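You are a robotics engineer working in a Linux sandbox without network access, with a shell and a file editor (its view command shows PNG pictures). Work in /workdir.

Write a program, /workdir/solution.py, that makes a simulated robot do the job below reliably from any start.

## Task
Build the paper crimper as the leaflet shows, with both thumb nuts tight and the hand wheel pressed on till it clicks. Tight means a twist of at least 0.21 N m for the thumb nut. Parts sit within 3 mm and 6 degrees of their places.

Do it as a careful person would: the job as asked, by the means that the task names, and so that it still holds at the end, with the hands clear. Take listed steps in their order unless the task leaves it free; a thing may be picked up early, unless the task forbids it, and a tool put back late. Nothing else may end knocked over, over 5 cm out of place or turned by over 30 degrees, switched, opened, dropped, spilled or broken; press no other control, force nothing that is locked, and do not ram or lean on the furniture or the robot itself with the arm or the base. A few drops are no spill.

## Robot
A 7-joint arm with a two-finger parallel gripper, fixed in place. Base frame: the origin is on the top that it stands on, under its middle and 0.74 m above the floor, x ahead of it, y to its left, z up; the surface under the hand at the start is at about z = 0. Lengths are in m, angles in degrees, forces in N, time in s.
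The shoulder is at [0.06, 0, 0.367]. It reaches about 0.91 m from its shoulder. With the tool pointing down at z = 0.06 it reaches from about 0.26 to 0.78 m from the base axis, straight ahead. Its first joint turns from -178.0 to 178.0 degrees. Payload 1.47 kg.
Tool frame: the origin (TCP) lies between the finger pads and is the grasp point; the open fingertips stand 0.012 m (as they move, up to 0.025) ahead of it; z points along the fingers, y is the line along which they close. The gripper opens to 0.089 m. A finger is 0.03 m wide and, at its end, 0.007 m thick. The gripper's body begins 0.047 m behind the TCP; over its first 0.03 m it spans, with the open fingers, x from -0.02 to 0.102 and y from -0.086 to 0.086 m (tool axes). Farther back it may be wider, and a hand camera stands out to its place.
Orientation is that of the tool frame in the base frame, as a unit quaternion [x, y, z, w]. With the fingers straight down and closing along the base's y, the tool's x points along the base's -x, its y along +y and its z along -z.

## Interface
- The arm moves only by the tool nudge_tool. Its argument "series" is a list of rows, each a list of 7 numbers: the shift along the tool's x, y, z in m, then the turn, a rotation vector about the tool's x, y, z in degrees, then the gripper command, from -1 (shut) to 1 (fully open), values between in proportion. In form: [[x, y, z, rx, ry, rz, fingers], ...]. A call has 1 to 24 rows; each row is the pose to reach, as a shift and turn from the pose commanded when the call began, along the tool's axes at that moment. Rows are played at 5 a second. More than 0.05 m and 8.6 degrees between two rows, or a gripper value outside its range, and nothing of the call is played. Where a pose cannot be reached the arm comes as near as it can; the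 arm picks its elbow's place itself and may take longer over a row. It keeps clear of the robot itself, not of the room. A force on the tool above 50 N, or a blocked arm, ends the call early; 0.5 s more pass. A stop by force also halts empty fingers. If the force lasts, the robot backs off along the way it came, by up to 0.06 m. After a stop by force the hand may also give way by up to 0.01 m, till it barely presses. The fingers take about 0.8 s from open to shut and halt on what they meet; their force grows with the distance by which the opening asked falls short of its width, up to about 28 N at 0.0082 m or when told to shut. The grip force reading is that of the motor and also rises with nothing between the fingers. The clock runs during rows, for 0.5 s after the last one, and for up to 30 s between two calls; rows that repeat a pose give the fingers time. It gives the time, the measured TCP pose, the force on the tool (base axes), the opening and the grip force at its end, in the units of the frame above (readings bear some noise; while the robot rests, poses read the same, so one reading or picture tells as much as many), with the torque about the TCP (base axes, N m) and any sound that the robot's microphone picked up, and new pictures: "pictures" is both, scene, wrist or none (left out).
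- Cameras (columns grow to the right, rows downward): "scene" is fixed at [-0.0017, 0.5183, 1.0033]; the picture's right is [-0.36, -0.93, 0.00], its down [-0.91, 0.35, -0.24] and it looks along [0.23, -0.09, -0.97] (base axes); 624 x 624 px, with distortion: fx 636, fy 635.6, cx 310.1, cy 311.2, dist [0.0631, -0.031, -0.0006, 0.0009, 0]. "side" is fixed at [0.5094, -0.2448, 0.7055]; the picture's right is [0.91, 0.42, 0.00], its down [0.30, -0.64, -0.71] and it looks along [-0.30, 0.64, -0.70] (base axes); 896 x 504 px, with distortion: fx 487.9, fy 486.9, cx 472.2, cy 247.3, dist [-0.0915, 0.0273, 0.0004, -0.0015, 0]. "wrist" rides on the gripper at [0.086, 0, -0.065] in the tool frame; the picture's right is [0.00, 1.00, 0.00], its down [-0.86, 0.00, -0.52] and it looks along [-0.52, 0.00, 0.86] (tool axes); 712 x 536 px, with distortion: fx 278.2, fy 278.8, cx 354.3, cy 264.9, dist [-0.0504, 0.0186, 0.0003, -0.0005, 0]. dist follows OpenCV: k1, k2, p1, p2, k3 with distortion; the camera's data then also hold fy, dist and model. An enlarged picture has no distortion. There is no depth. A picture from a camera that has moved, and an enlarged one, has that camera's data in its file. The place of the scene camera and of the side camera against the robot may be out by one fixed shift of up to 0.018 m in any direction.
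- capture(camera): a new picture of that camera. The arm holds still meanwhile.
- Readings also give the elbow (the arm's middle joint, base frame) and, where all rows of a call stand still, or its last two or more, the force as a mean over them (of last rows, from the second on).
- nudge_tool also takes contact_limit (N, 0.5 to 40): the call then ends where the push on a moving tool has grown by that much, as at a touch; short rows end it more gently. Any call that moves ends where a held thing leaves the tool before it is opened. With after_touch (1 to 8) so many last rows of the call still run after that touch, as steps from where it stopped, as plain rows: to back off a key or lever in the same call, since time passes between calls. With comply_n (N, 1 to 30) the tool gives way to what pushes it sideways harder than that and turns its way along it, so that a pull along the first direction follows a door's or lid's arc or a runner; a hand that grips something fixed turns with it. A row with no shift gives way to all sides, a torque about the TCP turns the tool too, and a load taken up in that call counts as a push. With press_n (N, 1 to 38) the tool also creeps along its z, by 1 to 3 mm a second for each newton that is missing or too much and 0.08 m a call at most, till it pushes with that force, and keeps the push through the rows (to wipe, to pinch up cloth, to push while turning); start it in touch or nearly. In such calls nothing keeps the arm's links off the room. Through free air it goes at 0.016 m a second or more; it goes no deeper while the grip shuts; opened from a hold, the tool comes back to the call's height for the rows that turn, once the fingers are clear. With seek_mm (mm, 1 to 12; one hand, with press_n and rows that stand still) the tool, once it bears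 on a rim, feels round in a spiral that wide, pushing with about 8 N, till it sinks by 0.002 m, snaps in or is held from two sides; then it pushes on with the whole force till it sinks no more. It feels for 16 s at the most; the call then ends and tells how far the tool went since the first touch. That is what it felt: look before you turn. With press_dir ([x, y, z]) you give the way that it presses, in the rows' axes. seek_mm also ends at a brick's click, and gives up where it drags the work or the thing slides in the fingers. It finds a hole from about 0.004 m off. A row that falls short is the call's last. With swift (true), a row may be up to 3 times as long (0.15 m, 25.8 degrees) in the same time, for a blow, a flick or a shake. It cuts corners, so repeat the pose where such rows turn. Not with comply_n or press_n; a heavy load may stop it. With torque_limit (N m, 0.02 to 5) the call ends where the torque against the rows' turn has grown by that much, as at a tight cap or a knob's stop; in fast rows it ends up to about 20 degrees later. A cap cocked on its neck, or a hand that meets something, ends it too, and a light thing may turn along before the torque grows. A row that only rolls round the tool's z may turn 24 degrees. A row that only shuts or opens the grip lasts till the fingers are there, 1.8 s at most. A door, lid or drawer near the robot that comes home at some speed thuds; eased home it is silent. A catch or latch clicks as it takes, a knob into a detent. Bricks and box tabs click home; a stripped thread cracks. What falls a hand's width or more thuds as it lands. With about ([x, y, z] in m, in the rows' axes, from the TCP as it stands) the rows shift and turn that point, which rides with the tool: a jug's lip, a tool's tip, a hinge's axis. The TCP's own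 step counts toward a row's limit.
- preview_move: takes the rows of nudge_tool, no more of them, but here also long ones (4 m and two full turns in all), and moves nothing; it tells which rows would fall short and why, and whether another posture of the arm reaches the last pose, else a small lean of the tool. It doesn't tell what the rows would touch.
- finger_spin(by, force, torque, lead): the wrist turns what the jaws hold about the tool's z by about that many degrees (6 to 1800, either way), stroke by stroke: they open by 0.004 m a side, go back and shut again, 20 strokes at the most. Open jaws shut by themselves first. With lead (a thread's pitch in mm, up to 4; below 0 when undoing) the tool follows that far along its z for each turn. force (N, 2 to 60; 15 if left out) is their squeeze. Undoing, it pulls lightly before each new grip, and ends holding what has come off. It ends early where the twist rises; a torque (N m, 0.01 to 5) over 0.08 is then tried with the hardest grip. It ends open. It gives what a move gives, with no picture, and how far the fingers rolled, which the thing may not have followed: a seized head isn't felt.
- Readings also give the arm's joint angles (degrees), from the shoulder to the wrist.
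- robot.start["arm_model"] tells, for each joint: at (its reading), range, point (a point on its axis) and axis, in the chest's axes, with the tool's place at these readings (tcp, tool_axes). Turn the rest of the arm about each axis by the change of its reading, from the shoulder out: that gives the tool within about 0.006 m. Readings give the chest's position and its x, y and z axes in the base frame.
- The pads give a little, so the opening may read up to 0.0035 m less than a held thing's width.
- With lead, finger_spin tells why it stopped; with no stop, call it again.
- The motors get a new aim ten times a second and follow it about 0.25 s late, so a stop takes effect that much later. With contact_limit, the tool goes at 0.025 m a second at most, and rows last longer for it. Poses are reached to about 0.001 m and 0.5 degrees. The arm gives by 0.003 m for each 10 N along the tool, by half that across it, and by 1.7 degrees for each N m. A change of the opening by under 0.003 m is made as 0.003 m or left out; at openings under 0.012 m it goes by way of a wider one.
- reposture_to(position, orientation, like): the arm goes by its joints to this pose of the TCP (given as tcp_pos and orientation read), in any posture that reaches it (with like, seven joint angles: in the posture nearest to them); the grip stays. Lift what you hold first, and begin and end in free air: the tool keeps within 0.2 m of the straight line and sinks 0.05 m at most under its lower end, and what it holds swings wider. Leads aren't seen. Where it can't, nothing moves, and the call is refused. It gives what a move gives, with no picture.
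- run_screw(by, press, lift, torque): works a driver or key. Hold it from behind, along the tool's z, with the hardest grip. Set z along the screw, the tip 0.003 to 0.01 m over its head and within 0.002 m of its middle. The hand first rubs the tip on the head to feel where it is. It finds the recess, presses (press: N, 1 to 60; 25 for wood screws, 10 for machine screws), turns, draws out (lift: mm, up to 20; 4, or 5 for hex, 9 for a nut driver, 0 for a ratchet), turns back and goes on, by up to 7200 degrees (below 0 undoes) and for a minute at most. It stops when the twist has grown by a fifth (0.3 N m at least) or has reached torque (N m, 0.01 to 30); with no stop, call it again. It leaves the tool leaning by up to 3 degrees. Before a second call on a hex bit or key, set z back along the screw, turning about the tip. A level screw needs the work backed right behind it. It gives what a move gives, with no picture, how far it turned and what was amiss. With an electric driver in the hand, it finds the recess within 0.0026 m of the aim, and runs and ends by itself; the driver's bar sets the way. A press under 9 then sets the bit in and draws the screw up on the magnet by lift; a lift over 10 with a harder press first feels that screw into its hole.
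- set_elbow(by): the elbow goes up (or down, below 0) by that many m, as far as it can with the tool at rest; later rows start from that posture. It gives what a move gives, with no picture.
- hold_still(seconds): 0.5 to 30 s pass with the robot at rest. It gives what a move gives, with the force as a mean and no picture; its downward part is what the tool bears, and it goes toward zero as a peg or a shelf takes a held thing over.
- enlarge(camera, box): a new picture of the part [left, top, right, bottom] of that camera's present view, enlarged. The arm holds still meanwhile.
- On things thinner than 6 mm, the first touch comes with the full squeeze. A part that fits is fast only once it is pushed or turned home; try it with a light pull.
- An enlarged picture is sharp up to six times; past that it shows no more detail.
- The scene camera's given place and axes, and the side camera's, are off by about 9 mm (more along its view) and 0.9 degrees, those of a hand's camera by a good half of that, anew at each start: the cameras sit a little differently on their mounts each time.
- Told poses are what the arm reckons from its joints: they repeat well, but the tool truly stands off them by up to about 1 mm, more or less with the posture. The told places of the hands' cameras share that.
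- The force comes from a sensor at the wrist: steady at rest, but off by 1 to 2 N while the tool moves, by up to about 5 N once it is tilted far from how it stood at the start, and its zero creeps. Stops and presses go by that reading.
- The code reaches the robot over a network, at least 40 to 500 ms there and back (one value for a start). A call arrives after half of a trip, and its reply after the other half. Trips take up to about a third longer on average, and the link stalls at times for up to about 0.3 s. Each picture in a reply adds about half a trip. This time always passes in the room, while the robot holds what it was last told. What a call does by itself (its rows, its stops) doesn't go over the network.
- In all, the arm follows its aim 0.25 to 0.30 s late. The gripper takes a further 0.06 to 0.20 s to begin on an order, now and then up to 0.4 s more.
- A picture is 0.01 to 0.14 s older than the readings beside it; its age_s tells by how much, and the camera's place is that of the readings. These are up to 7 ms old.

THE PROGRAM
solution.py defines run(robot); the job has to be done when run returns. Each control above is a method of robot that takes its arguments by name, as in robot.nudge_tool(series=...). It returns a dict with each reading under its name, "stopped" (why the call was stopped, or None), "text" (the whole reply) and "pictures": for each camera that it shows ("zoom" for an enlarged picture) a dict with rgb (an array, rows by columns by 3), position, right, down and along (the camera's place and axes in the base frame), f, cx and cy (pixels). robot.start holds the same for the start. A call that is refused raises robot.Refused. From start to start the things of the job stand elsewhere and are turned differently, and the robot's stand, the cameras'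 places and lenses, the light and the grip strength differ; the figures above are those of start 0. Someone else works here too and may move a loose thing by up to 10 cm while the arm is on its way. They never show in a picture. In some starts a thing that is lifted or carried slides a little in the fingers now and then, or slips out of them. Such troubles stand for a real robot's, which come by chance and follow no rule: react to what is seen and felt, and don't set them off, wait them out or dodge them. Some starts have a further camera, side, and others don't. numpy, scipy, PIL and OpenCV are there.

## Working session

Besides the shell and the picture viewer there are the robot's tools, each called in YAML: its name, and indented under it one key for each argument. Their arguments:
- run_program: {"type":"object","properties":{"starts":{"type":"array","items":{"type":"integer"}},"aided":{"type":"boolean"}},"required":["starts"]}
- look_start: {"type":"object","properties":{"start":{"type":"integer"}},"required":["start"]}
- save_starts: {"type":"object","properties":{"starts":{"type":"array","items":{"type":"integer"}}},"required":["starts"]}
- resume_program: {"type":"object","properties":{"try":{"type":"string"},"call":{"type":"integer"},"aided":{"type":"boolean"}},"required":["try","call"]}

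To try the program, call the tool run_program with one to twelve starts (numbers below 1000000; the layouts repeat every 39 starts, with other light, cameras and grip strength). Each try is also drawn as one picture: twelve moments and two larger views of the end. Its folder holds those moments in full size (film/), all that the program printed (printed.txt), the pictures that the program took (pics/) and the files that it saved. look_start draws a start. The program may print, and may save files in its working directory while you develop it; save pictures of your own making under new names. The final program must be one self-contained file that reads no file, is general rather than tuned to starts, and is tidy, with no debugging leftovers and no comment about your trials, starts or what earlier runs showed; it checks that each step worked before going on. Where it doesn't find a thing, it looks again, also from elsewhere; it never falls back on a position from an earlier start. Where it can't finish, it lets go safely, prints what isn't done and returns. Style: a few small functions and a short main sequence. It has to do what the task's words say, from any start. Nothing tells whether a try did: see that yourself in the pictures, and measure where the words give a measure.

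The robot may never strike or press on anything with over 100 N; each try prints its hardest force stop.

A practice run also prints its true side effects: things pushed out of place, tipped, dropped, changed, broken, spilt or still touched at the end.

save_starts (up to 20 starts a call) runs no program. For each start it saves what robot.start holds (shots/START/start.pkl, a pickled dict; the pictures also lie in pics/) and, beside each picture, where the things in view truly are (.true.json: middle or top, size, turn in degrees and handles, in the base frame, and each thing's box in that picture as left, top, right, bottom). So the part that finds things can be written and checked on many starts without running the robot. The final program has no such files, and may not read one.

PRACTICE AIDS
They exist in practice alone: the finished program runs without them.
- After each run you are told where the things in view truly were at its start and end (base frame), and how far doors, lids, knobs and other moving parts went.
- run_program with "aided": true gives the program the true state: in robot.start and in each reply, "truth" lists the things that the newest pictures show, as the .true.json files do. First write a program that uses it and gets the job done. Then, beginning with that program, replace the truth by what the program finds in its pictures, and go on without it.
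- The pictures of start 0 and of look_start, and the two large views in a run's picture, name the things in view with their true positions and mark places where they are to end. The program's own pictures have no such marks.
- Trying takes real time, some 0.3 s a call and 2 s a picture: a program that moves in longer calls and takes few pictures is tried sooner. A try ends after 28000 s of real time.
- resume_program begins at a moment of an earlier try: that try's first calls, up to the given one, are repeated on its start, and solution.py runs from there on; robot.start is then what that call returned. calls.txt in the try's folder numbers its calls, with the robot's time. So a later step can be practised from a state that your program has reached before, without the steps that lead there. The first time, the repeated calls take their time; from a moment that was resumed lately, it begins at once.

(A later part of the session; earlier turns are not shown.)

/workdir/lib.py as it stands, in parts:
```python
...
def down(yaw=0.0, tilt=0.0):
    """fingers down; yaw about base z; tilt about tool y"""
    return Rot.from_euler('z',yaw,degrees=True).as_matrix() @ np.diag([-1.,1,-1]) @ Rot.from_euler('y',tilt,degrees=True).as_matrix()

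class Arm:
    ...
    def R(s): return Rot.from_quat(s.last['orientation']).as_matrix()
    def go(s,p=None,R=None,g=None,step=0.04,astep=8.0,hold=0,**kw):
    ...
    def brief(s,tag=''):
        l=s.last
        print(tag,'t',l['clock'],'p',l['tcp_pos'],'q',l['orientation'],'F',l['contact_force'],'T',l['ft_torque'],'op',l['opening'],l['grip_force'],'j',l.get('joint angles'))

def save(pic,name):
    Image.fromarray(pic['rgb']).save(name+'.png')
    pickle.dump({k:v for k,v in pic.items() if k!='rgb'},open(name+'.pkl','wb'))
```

View /workdir/runs/004_start0/pics/001_wrist.png

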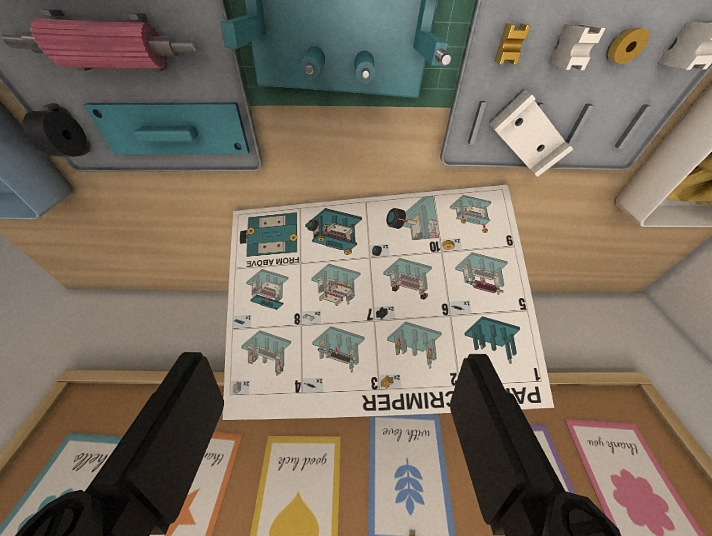

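View /workdir/runs/004_start0/pics/002_zoom.png

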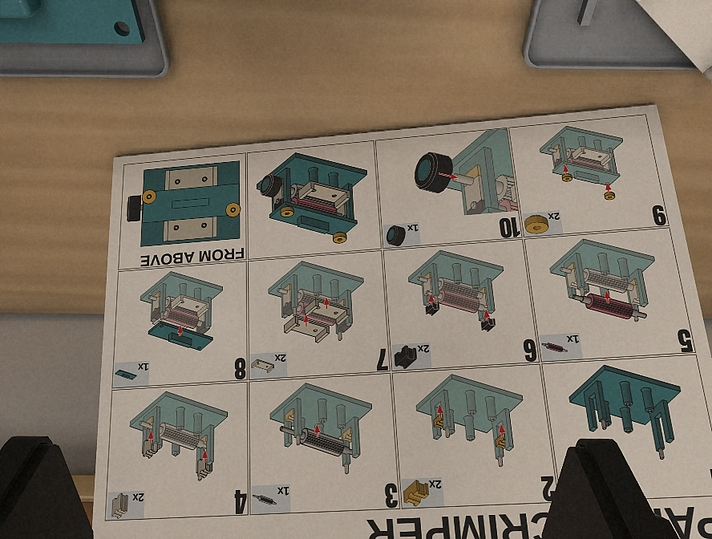

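```bash
cd /workdir; cat lib.py > solution.py; cat >> solution.py <<'E'

def run(robot):
    a=Arm(robot)
    r=a.go([0.33,0.34,0.34],down(0,-15))
    xs=[232,303,372,443,520]
    boxes=[]
    for (cx,cy) in [(500,345),(415,350),(338,355),(262,358),(485,280),(410,285),(336,290),(264,295),(475,215),(405,225),(335,230),(268,237)]:
        r=robot.enlarge(camera='wrist',box=[cx-50,cy-40,cx+50,cy+40]); print(r['text'], r['pictures']['zoom']['rgb'].shape)
E
```

```text
(no output)
```

run_program:
  starts: [0]
  aided: true

```text
start 0: the program ran to its end; ended at 6 s after 13 calls; force stops 0; side effects: none; picture: runs/005_start0/film.png
truly, at the start (base frame, m): crimper frame middle [0.242, 0.335, 0.065], turned -94.0 degrees; brass saddle middle [0.2, 0.63, 0.012], turned -90.0 degrees; brass saddle middle [0.27, 0.51, 0.012], turned -90.0 degrees; white spacer middle [0.27, 0.69, 0.022], turned -90.0 degrees; white spacer middle [0.27, 0.57, 0.022], turned -90.0 degrees; black keeper middle [0.2, 0.51, 0.013], turned -90.0 degrees; black keeper middle [0.2, 0.69, 0.013], turned -90.0 degrees; drive roller middle [0.201, 0.084, 0.022], turned 180.0 degrees; top roller middle [0.274, 0.095, 0.022], turned 180.0 degrees; feed table middle [0.359, 0.568, 0.022], turned 54.0 degrees; feed table middle [0.112, 0.712, 0.017], turned 45.0 degrees; crimper bridge middle [0.36, 0.117, 0.018], turned -90.0 degrees; thumb nut middle [0.27, 0.63, 0.012], turned 180.0 degrees; thumb nut middle [0.2, 0.57, 0.012], turned 180.0 degrees; hand wheel middle [0.358, -0.014, 0.029], turned 180.0 degrees; bearing tray middle [0.28, 0.6, 0.006], turned -90.0 degrees
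truly, at the end (base frame, m): crimper frame middle [0.242, 0.335, 0.065], turned -94.0 degrees; brass saddle middle [0.2, 0.63, 0.012], turned -90.0 degrees; brass saddle middle [0.27, 0.51, 0.012], turned -90.0 degrees; white spacer middle [0.27, 0.69, 0.022], turned -90.0 degrees; white spacer middle [0.27, 0.57, 0.022], turned -90.0 degrees; black keeper middle [0.2, 0.51, 0.013], turned -90.0 degrees; black keeper middle [0.2, 0.69, 0.013], turned -90.0 degrees; drive roller middle [0.201, 0.084, 0.022], turned 180.0 degrees; top roller middle [0.274, 0.095, 0.022], turned 180.0 degrees; feed table middle [0.359, 0.568, 0.022], turned 54.0 degrees; feed table middle [0.112, 0.712, 0.017], turned 45.0 degrees; crimper bridge middle [0.36, 0.117, 0.018], turned -90.0 degrees; thumb nut middle [0.27, 0.63, 0.012], turned 180.0 degrees; thumb nut middle [0.2, 0.57, 0.012], turned 180.0 degrees; hand wheel middle [0.358, -0.014, 0.029], turned 180.0 degrees; crimper leaflet middle [0.556, 0.377, 0.133], turned -83.0 degrees
6.51 times; it has an f, cx and cy of its own (539, 712, 3)
6.59 times; it has an f, cx and cy of its own (539, 712, 3)
6.63 times; it has an f, cx and cy of its own (539, 712, 3)
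6.55 times; it has an f, cx and cy of its own (539, 712, 3)
6.61 times; it has an f, cx and cy of its own (539, 712, 3)
6.69 times; it has an f, cx and cy of its own (539, 712, 3)
6.72 times; it has an f, cx and cy of its own (539, 712, 3)
6.66 times; it has an f, cx and cy of its own (539, 712, 3)
6.59 times; it has an f, cx and cy of its own (539, 712, 3)
6.67 times; it has an f, cx and cy of its own (539, 712, 3)
6.71 times; it has an f, cx and cy of its own (539, 712, 3)
6.66 times; it has an f, cx and cy of its own (539, 712, 3)
```

```bash
cd /workdir; python3 -c "
from PIL import Image
import glob
fs=sorted(glob.glob('runs/005_start0/pics/*zoom.png'))
for k in range(2):
    W=Image.new('RGB',(712*3,539*2))
    for i,f in enumerate(fs[k*6:k*6+6]): W.paste(Image.open(f).rotate(180),(i%3*712,i//3*539))
    W.save(f'pics/leaf{k}.png')
"
```

```text
(no output)
```

View /workdir/pics/leaf0.png

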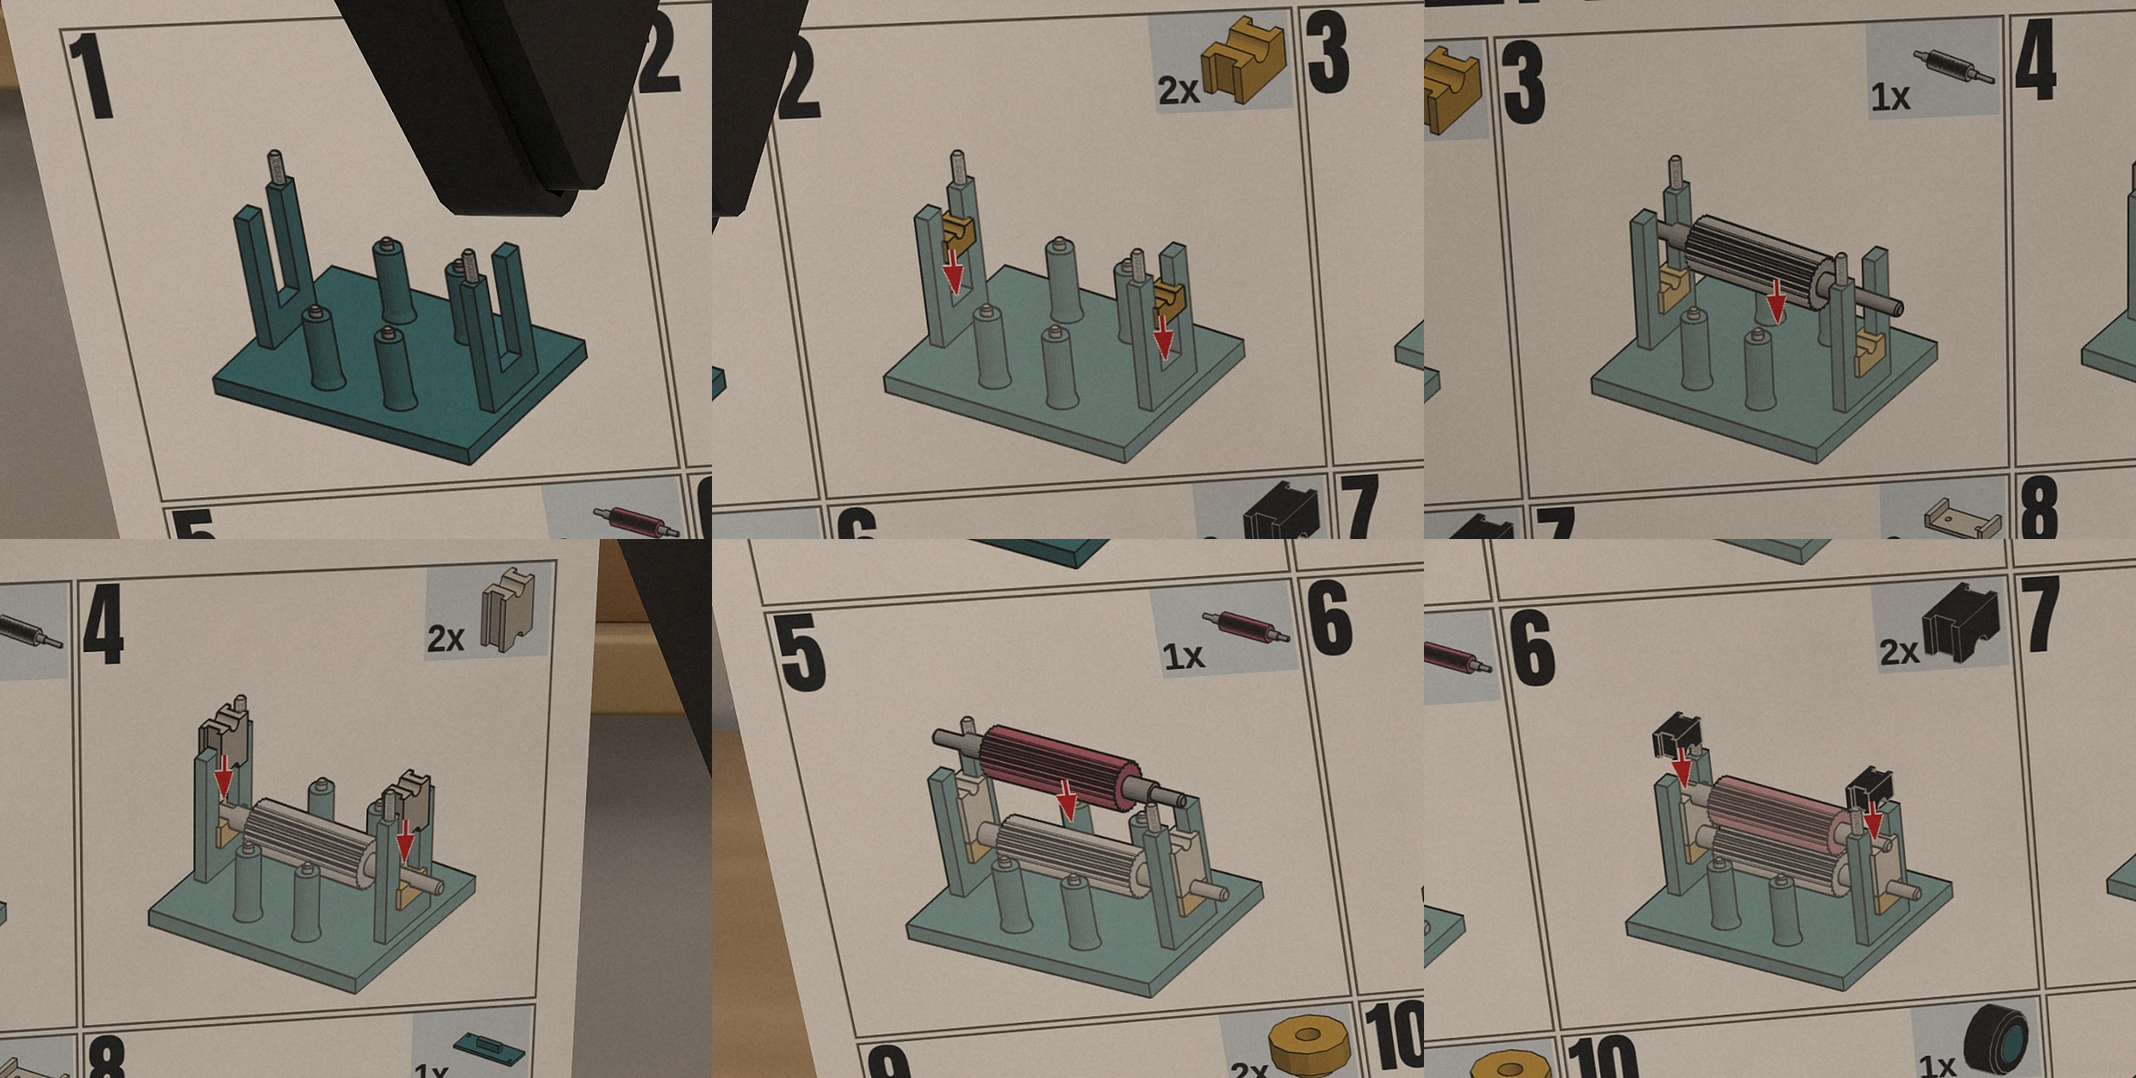

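View /workdir/pics/leaf1.png

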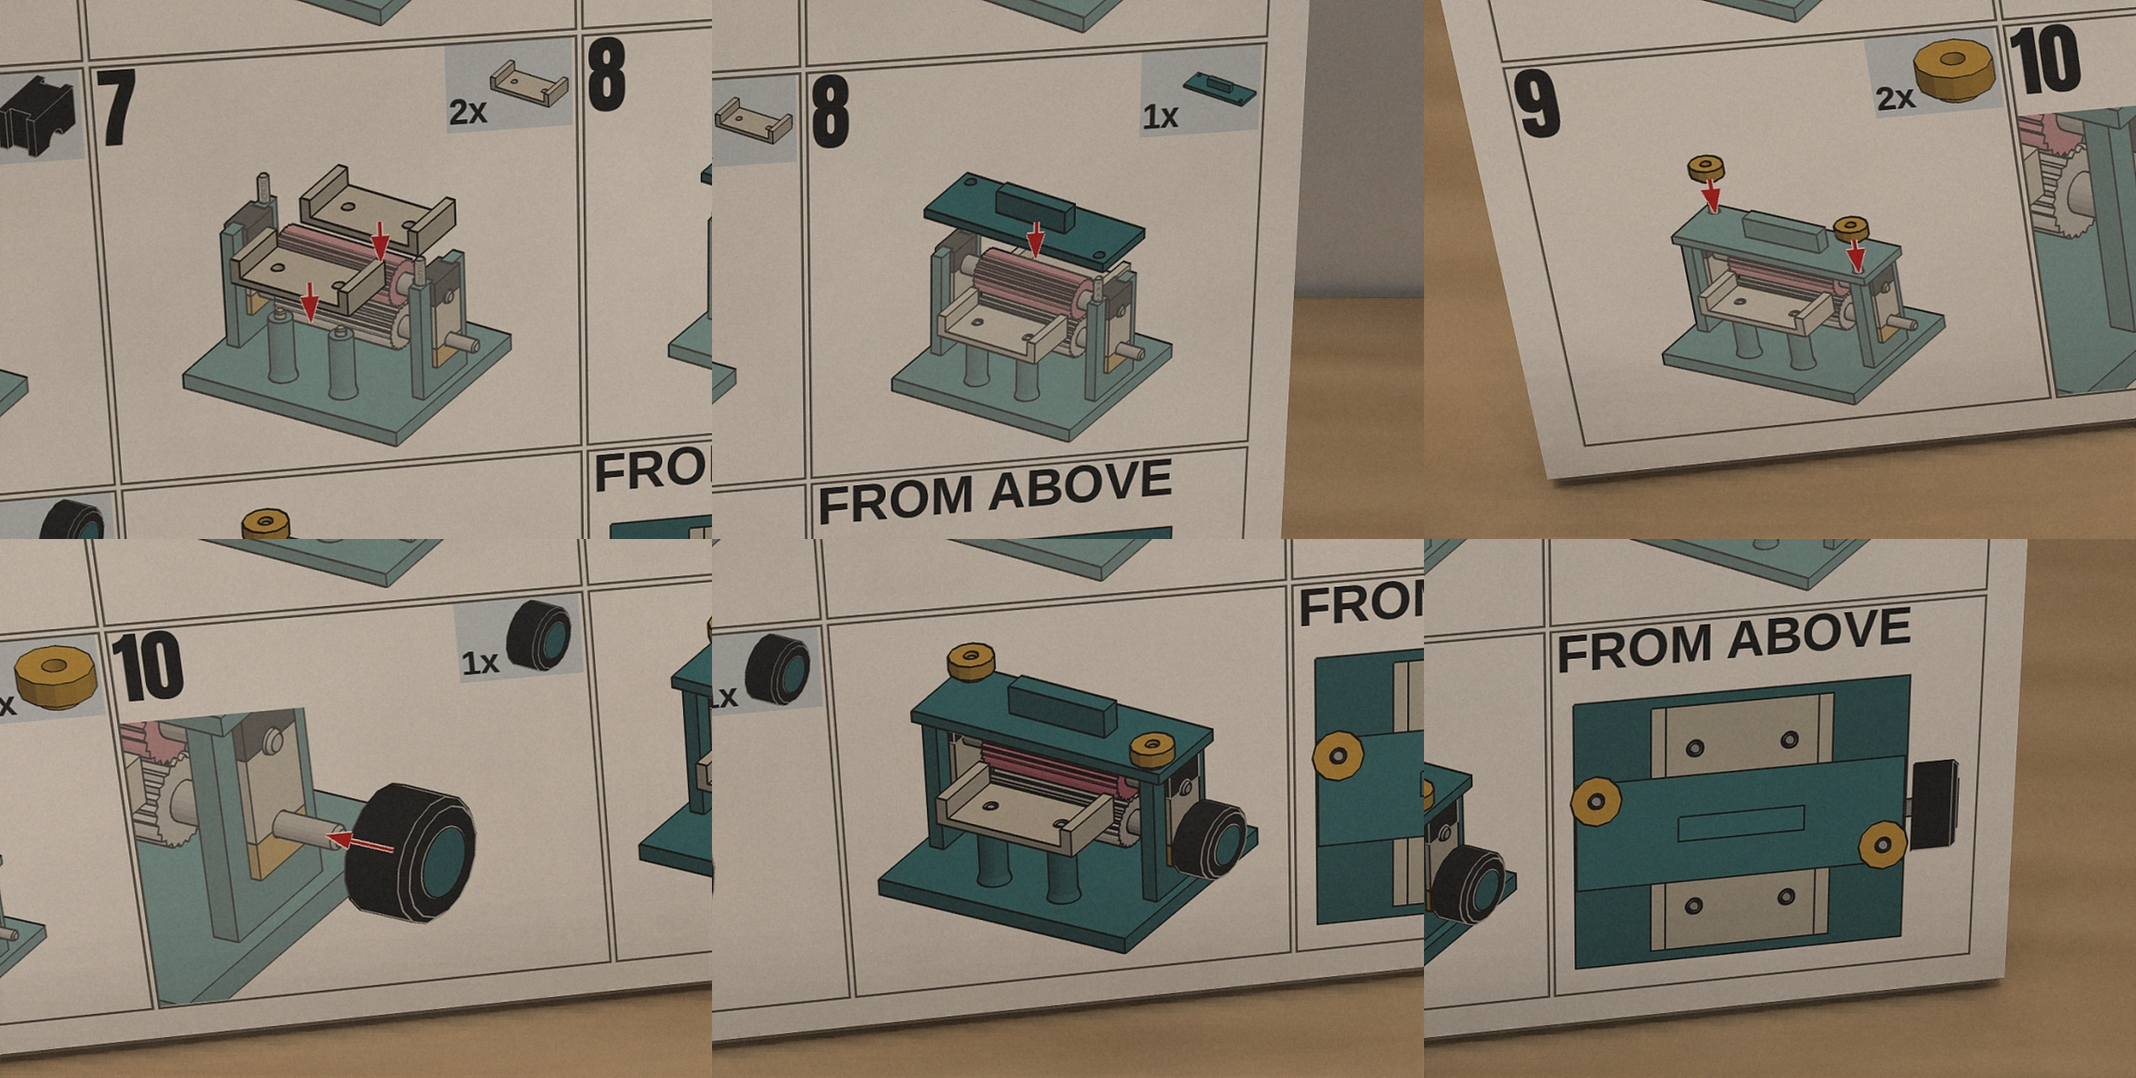

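```bash
cd /workdir; cat >> lib.py <<'E'

def project(pic,P):
    P=np.atleast_2d(np.asarray(P,float))-pic['position']
    z=P@pic['along']; x=P@pic['right']/z; y=P@pic['down']/z
    if pic.get('dist') is not None:
        k1,k2,p1,p2,k3=pic['dist']; r2=x*x+y*y; k=1+k1*r2+k2*r2*r2+k3*r2**3
        x,y=x*k+2*p1*x*y+p2*(r2+2*x*x), y*k+p1*(r2+2*y*y)+2*p2*x*y
    return np.c_[pic['f']*x+pic['cx'],pic.get('fy',pic['f'])*y+pic['cy']]

def wristcam(a):
    w=dict(a.r.start['pictures']['wrist']); R=a.R
    w['position']=a.p+R@[0.086,0,-0.065]; w['right']=R@[0,1,0]; w['down']=R@[-.856,0,-.517]; w['along']=R@[-.517,0,.856]
    return w

def zoom(a,P,size):
    w=wristcam(a); c=project(w,P)[0]; h=size/2*w['f']/((np.array(P)-w['position'])@w['along'])
    box=[int(max(0,c[0]-h*4/3)),int(max(0,c[1]-h)),int(min(711,c[0]+h*4/3)),int(min(535,c[1]+h))]
    r=a.r.enlarge(camera='wrist',box=box); print('zoom',box,r['text'][:12])
    return r['pictures']['zoom']
E
cat lib.py > solution.py; cat >> solution.py <<'E'

def run(robot):
    a=Arm(robot)
    F=np.array([0.242,0.335,0.0]); Rf=Rot.from_euler('z',-94,degrees=True).as_matrix()
    f=lambda *p: F+Rf@np.array(p)
    for yaw,p in [(0,[0.30,0.335,0.2]),(0,[0.18,0.335,0.17]),(90,[0.242,0.335,0.18]),(-90,[0.242,0.335,0.18]),(90,[0.242,0.22,0.16])]:
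        a.go([a.p[0],a.p[1],max(a.p[2],0.2)])
        r=a.go(p,down(yaw),pictures='wrist'); a.brief()
        zoom(a,f(0,0,0.06),0.2)
        zoom(a,f(0.08,0,0.1),0.08)
        zoom(a,f(-0.08,0,0.1),0.08)
    for yaw,p in [(0,[0.28,0.54,0.12]),(0,[0.21,0.54,0.10]),(90,[0.235,0.54,0.10]),(0,[0.28,0.66,0.12])]:
        a.go([a.p[0],a.p[1],0.2])
        a.go([p[0],p[1],0.2],down(yaw))
        r=a.go(p,down(yaw),pictures='wrist'); a.brief()
        zoom(a,[0.235,p[1],0.015],0.12)
    a.go([0.3,0.6,0.15],down(0),pictures='wrist'); zoom(a,[0.359,0.568,0.022],0.11)
    a.go([0.3,0.5,0.22],down(0))
    a.go([0.33,0.1,0.22],down(0),pictures='wrist')
    a.go([0.33,0.08,0.14],down(0),pictures='wrist')
    zoom(a,[0.201,0.084,0.022],0.18);zoom(a,[0.274,0.095,0.022],0.18);zoom(a,[0.36,0.117,0.022],0.18);zoom(a,[0.358,-0.014,0.029],0.08)
    a.go([0.36,0.08,0.12],down(-90),pictures='wrist');zoom(a,[0.358,-0.014,0.029],0.08)
    a.go([0.36,0.0,0.14],down(0))
    a.go([0.36,-0.04,0.12],down(90),pictures='wrist');zoom(a,[0.358,-0.014,0.029],0.08); a.brief()
E
```

```text
(no output)
```

run_program:
  starts: [0]
  aided: true

```text
start 0: the program ran to its end; ended at 60 s after 55 calls; force stops 0; side effects: none; picture: runs/006_start0/film.png
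truly, at the start (base frame, m): crimper frame middle [0.242, 0.335, 0.065], turned -94.0 degrees; brass saddle middle [0.2, 0.63, 0.012], turned -90.0 degrees; brass saddle middle [0.27, 0.51, 0.012], turned -90.0 degrees; white spacer middle [0.27, 0.69, 0.022], turned -90.0 degrees; white spacer middle [0.27, 0.57, 0.022], turned -90.0 degrees; black keeper middle [0.2, 0.51, 0.013], turned -90.0 degrees; black keeper middle [0.2, 0.69, 0.013], turned -90.0 degrees; drive roller middle [0.201, 0.084, 0.022], turned 180.0 degrees; top roller middle [0.274, 0.095, 0.022], turned 180.0 degrees; feed table middle [0.359, 0.568, 0.022], turned 54.0 degrees; feed table middle [0.112, 0.712, 0.017], turned 45.0 degrees; crimper bridge middle [0.36, 0.117, 0.018], turned -90.0 degrees; thumb nut middle [0.27, 0.63, 0.012], turned 180.0 degrees; thumb nut middle [0.2, 0.57, 0.012], turned 180.0 degrees; hand wheel middle [0.358, -0.014, 0.029], turned 180.0 degrees; bearing tray middle [0.28, 0.6, 0.006], turned -90.0 degrees
truly, at the end (base frame, m): crimper frame middle [0.242, 0.335, 0.065], turned -94.0 degrees; brass saddle middle [0.2, 0.63, 0.012], turned -90.0 degrees; brass saddle middle [0.27, 0.51, 0.012], turned -90.0 degrees; white spacer middle [0.27, 0.69, 0.022], turned -90.0 degrees; white spacer middle [0.27, 0.57, 0.022], turned -90.0 degrees; black keeper middle [0.2, 0.51, 0.013], turned -90.0 degrees; black keeper middle [0.2, 0.69, 0.013], turned -90.0 degrees; drive roller middle [0.201, 0.084, 0.022], turned 180.0 degrees; top roller middle [0.274, 0.095, 0.022], turned 180.0 degrees; feed table middle [0.359, 0.568, 0.022], turned 54.0 degrees; feed table middle [0.112, 0.712, 0.017], turned 45.0 degrees; crimper bridge middle [0.36, 0.117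, 0.018], turned -90.0 degrees; thumb nut middle [0.27, 0.63, 0.012], turned 180.0 degrees; thumb nut middle [0.2, 0.57, 0.012], turned 180.0 degrees; hand wheel middle [0.358, -0.014, 0.029], turned 180.0 degrees; roller tray middle [0.285, 0.087, 0.01], turned -90.0 degrees

zoom [114, 75, 307, 220] 3.54 times; 
zoom [396, 98, 582, 238] 3.67 times; 
 t 8.4 p [0.18, 0.3354, 0.1699] q [0.0, 1.0, 0.0, 0.001] F [0.0, 0.0, 0.2] T [-0.01, 0.0, 0.0] op 0.0887 0.1 j [74.0, -4.4, -3.7, 151.7, -0.7, 32.7, -109.0]
zoom [189, 186, 517, 432] 2.11 times; 
zoom [159, 281, 316, 399] 4.39 times; 
zoom [390, 294, 542, 408] 4.52 times; 
 t 13.8 p [0.2417, 0.3355, 0.1797] q [-0.707, 0.707, 0.001, -0.001] F [-0.3, 0.1, 0.2] T [-0.02, -0.03, 0.0] op 0.0887 0.0 j [148.9, -31.6, -88.6, 143.3, -45.1, 47.5, -175.4]
zoom [170, 96, 536, 371] 1.89 times; 
zoom [248, 25, 482, 201] 2.93 times; 
zoom [275, 300, 417, 406] 4.94 times; 
 t 20.9 p [0.242, 0.3351, 0.18] q [0.706, 0.708, 0.001, 0.002] F [-0.1, 0.0, 0.1] T [-0.01, -0.02, 0.0] op 0.0887 0.1 j [125.8, -3.7, -64.7, 146.2, -6.1, 35.5, -24.0]
zoom [170, 97, 536, 371] 1.89 times; 
zoom [275, 300, 416, 406] 4.98 times; 
zoom [249, 27, 482, 201] 2.96 times; 
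 t 28.1 p [0.2412, 0.22, 0.1594] q [0.707, -0.707, -0.001, -0.001] F [0.0, 0.0, -0.1] T [-0.01, 0.0, -0.01] op 0.0887 0.0 j [118.9, -52.3, -77.6, 160.3, -64.6, 58.6, -173.8]
zoom [201, 249, 504, 476] 2.28 times; 
zoom [274, 263, 449, 395] 4.01 times; 
zoom [288, 411, 406, 499] 5.82 times; 
 t 33.8 p [0.2701, 0.4498, 0.1983] q [-0.217, 0.976, -0.001, 0.001] F [-0.1, 0.0, 0.1] T [-0.01, -0.02, 0.0] op 0.0887 0.1 j [175.5, -64.7, -92.3, 115.3, -67.9, 77.6, -97.2]
zoom [371, 148, 542, 276] 4.04 times; 
 t 37.0 p [0.2701, 0.4499, 0.1999] q [-0.217, 0.976, -0.001, 0.001] F [-0.1, -0.1, 0.0] T [0.01, -0.03, 0.0] op 0.0887 0.1 j [175.4, -64.6, -92.1, 115.3, -67.6, 77.8, -97.3]
zoom [371, 147, 541, 275] 4.07 times; 
 t 40.1 p [0.2702, 0.4508, 0.1997] q [-0.222, 0.975, 0.0, 0.001] F [0.0, -0.1, 0.0] T [0.01, -0.01, 0.0] op 0.0887 0.0 j [175.6, -67.8, -90.5, 114.9, -70.0, 80.5, -96.9]
zoom [370, 148, 540, 276] 4.07 times; 
 t 43.3 p [0.2701, 0.4507, 0.1996] q [-0.222, 0.975, -0.001, 0.001] F [0.0, -0.1, 0.1] T [0.01, 0.0, 0.0] op 0.0887 0.0 j [175.6, -67.8, -90.5, 114.9, -70.0, 80.4, -96.9]
zoom [470, 202, 624, 318] 4.38 times; 
zoom [349, 269, 476, 364] 5.52 times; 
zoom [113, 0, 607, 188] 1.39 times; 
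zoom [183, 10, 570, 300] 1.78 times; 
zoom [246, 156, 555, 387] 2.25 times; 
zoom [158, 222, 300, 328] 4.87 times; 
zoom [286, 305, 416, 403] 5.40 times; 
zoom [284, 192, 442, 310] 4.47 times; 
 t 60.0 p [0.3602, -0.0211, 0.1294] q [-0.393, 0.92, 0.001, 0.0] F [-0.2, 0.1, 0.0] T [-0.02, -0.03, 0.0] op 0.0887 0.1 j [75.2, -89.3, -88.1, 155.6, -87.9, 90.1, -175.5]
```

```bash
cd /workdir; cat > mont.py <<'E'
import sys
from PIL import Image, ImageDraw
out=sys.argv[1]; cols=int(sys.argv[2]); w=int(sys.argv[3]); fs=sys.argv[4:]
ims=[Image.open(f).convert('RGB') for f in fs]
h=int(w*ims[0].height/ims[0].width)
W=Image.new('RGB',(cols*w,h*((len(ims)+cols-1)//cols)))
for i,m in enumerate(ims):
    s=min(w/m.width,h/m.height); m=m.resize((int(m.width*s),int(m.height*s)),Image.LANCZOS)
    ImageDraw.Draw(m).text((3,3),fs[i].split('/')[-1],fill=(255,255,0))
    W.paste(m,(i%cols*w,i//cols*h))
W.save(out)
E
ls runs/006_start0/pics/*.png | xargs -n1 basename | tr '\n' ' '; cd runs/006_start0/pics; python3 /workdir/mont.py /workdir/pics/a.png 3 712 002_zoom.png 003_zoom.png 004_zoom.png 006_zoom.png 007_zoom.png 008_zoom.png 010_zoom.png 011_zoom.png 012_zoom.png
```

```text
000_scene.png 000_side.png 000_wrist.png 002_wrist.png 003_zoom.png 004_zoom.png 005_zoom.png 008_wrist.png 009_zoom.png 010_zoom.png 011_zoom.png 014_wrist.png 015_zoom.png 016_zoom.png 017_zoom.png 020_wrist.png 022_zoom.png 023_zoom.png 024_zoom.png 026_wrist.png 028_zoom.png 029_zoom.png 030_zoom.png 033_wrist.png 035_zoom.png 038_wrist.png 039_zoom.png 043_wrist.png 044_zoom.png 047_wrist.png 048_zoom.png 049_wrist.png 051_zoom.png 053_wrist.png 054_wrist.png 056_zoom.png 057_zoom.png 058_zoom.png 059_zoom.png 060_wrist.png 061_zoom.png 064_wrist.png 065_zoom.png Traceback (most recent call last):
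  File "/workdir/mont.py", line 4, in <module>
    ims=[Image.open(f).convert('RGB') for f in fs]
         ~~~~~~~~~~^^^
    fp = builtins.open(filename, "rb")
FileNotFoundError: [Errno 2] No such file or directory: '002_zoom.png'
```

View /workdir/pics/a.png

```text
The path /workdir/pics/a.png does not exist. Please provide a valid path.
```

```bash
cd /workdir/runs/006_start0/pics; python3 /workdir/mont.py /workdir/pics/a.png 3 712 $(ls *zoom.png | head -9);  python3 /workdir/mont.py /workdir/pics/b.png 3 712 035_zoom.png 051_zoom.png 053_wrist.png 056_zoom.png 057_zoom.png 058_zoom.png 059_zoom.png 061_zoom.png 065_zoom.png
```

```text
(no output)
```

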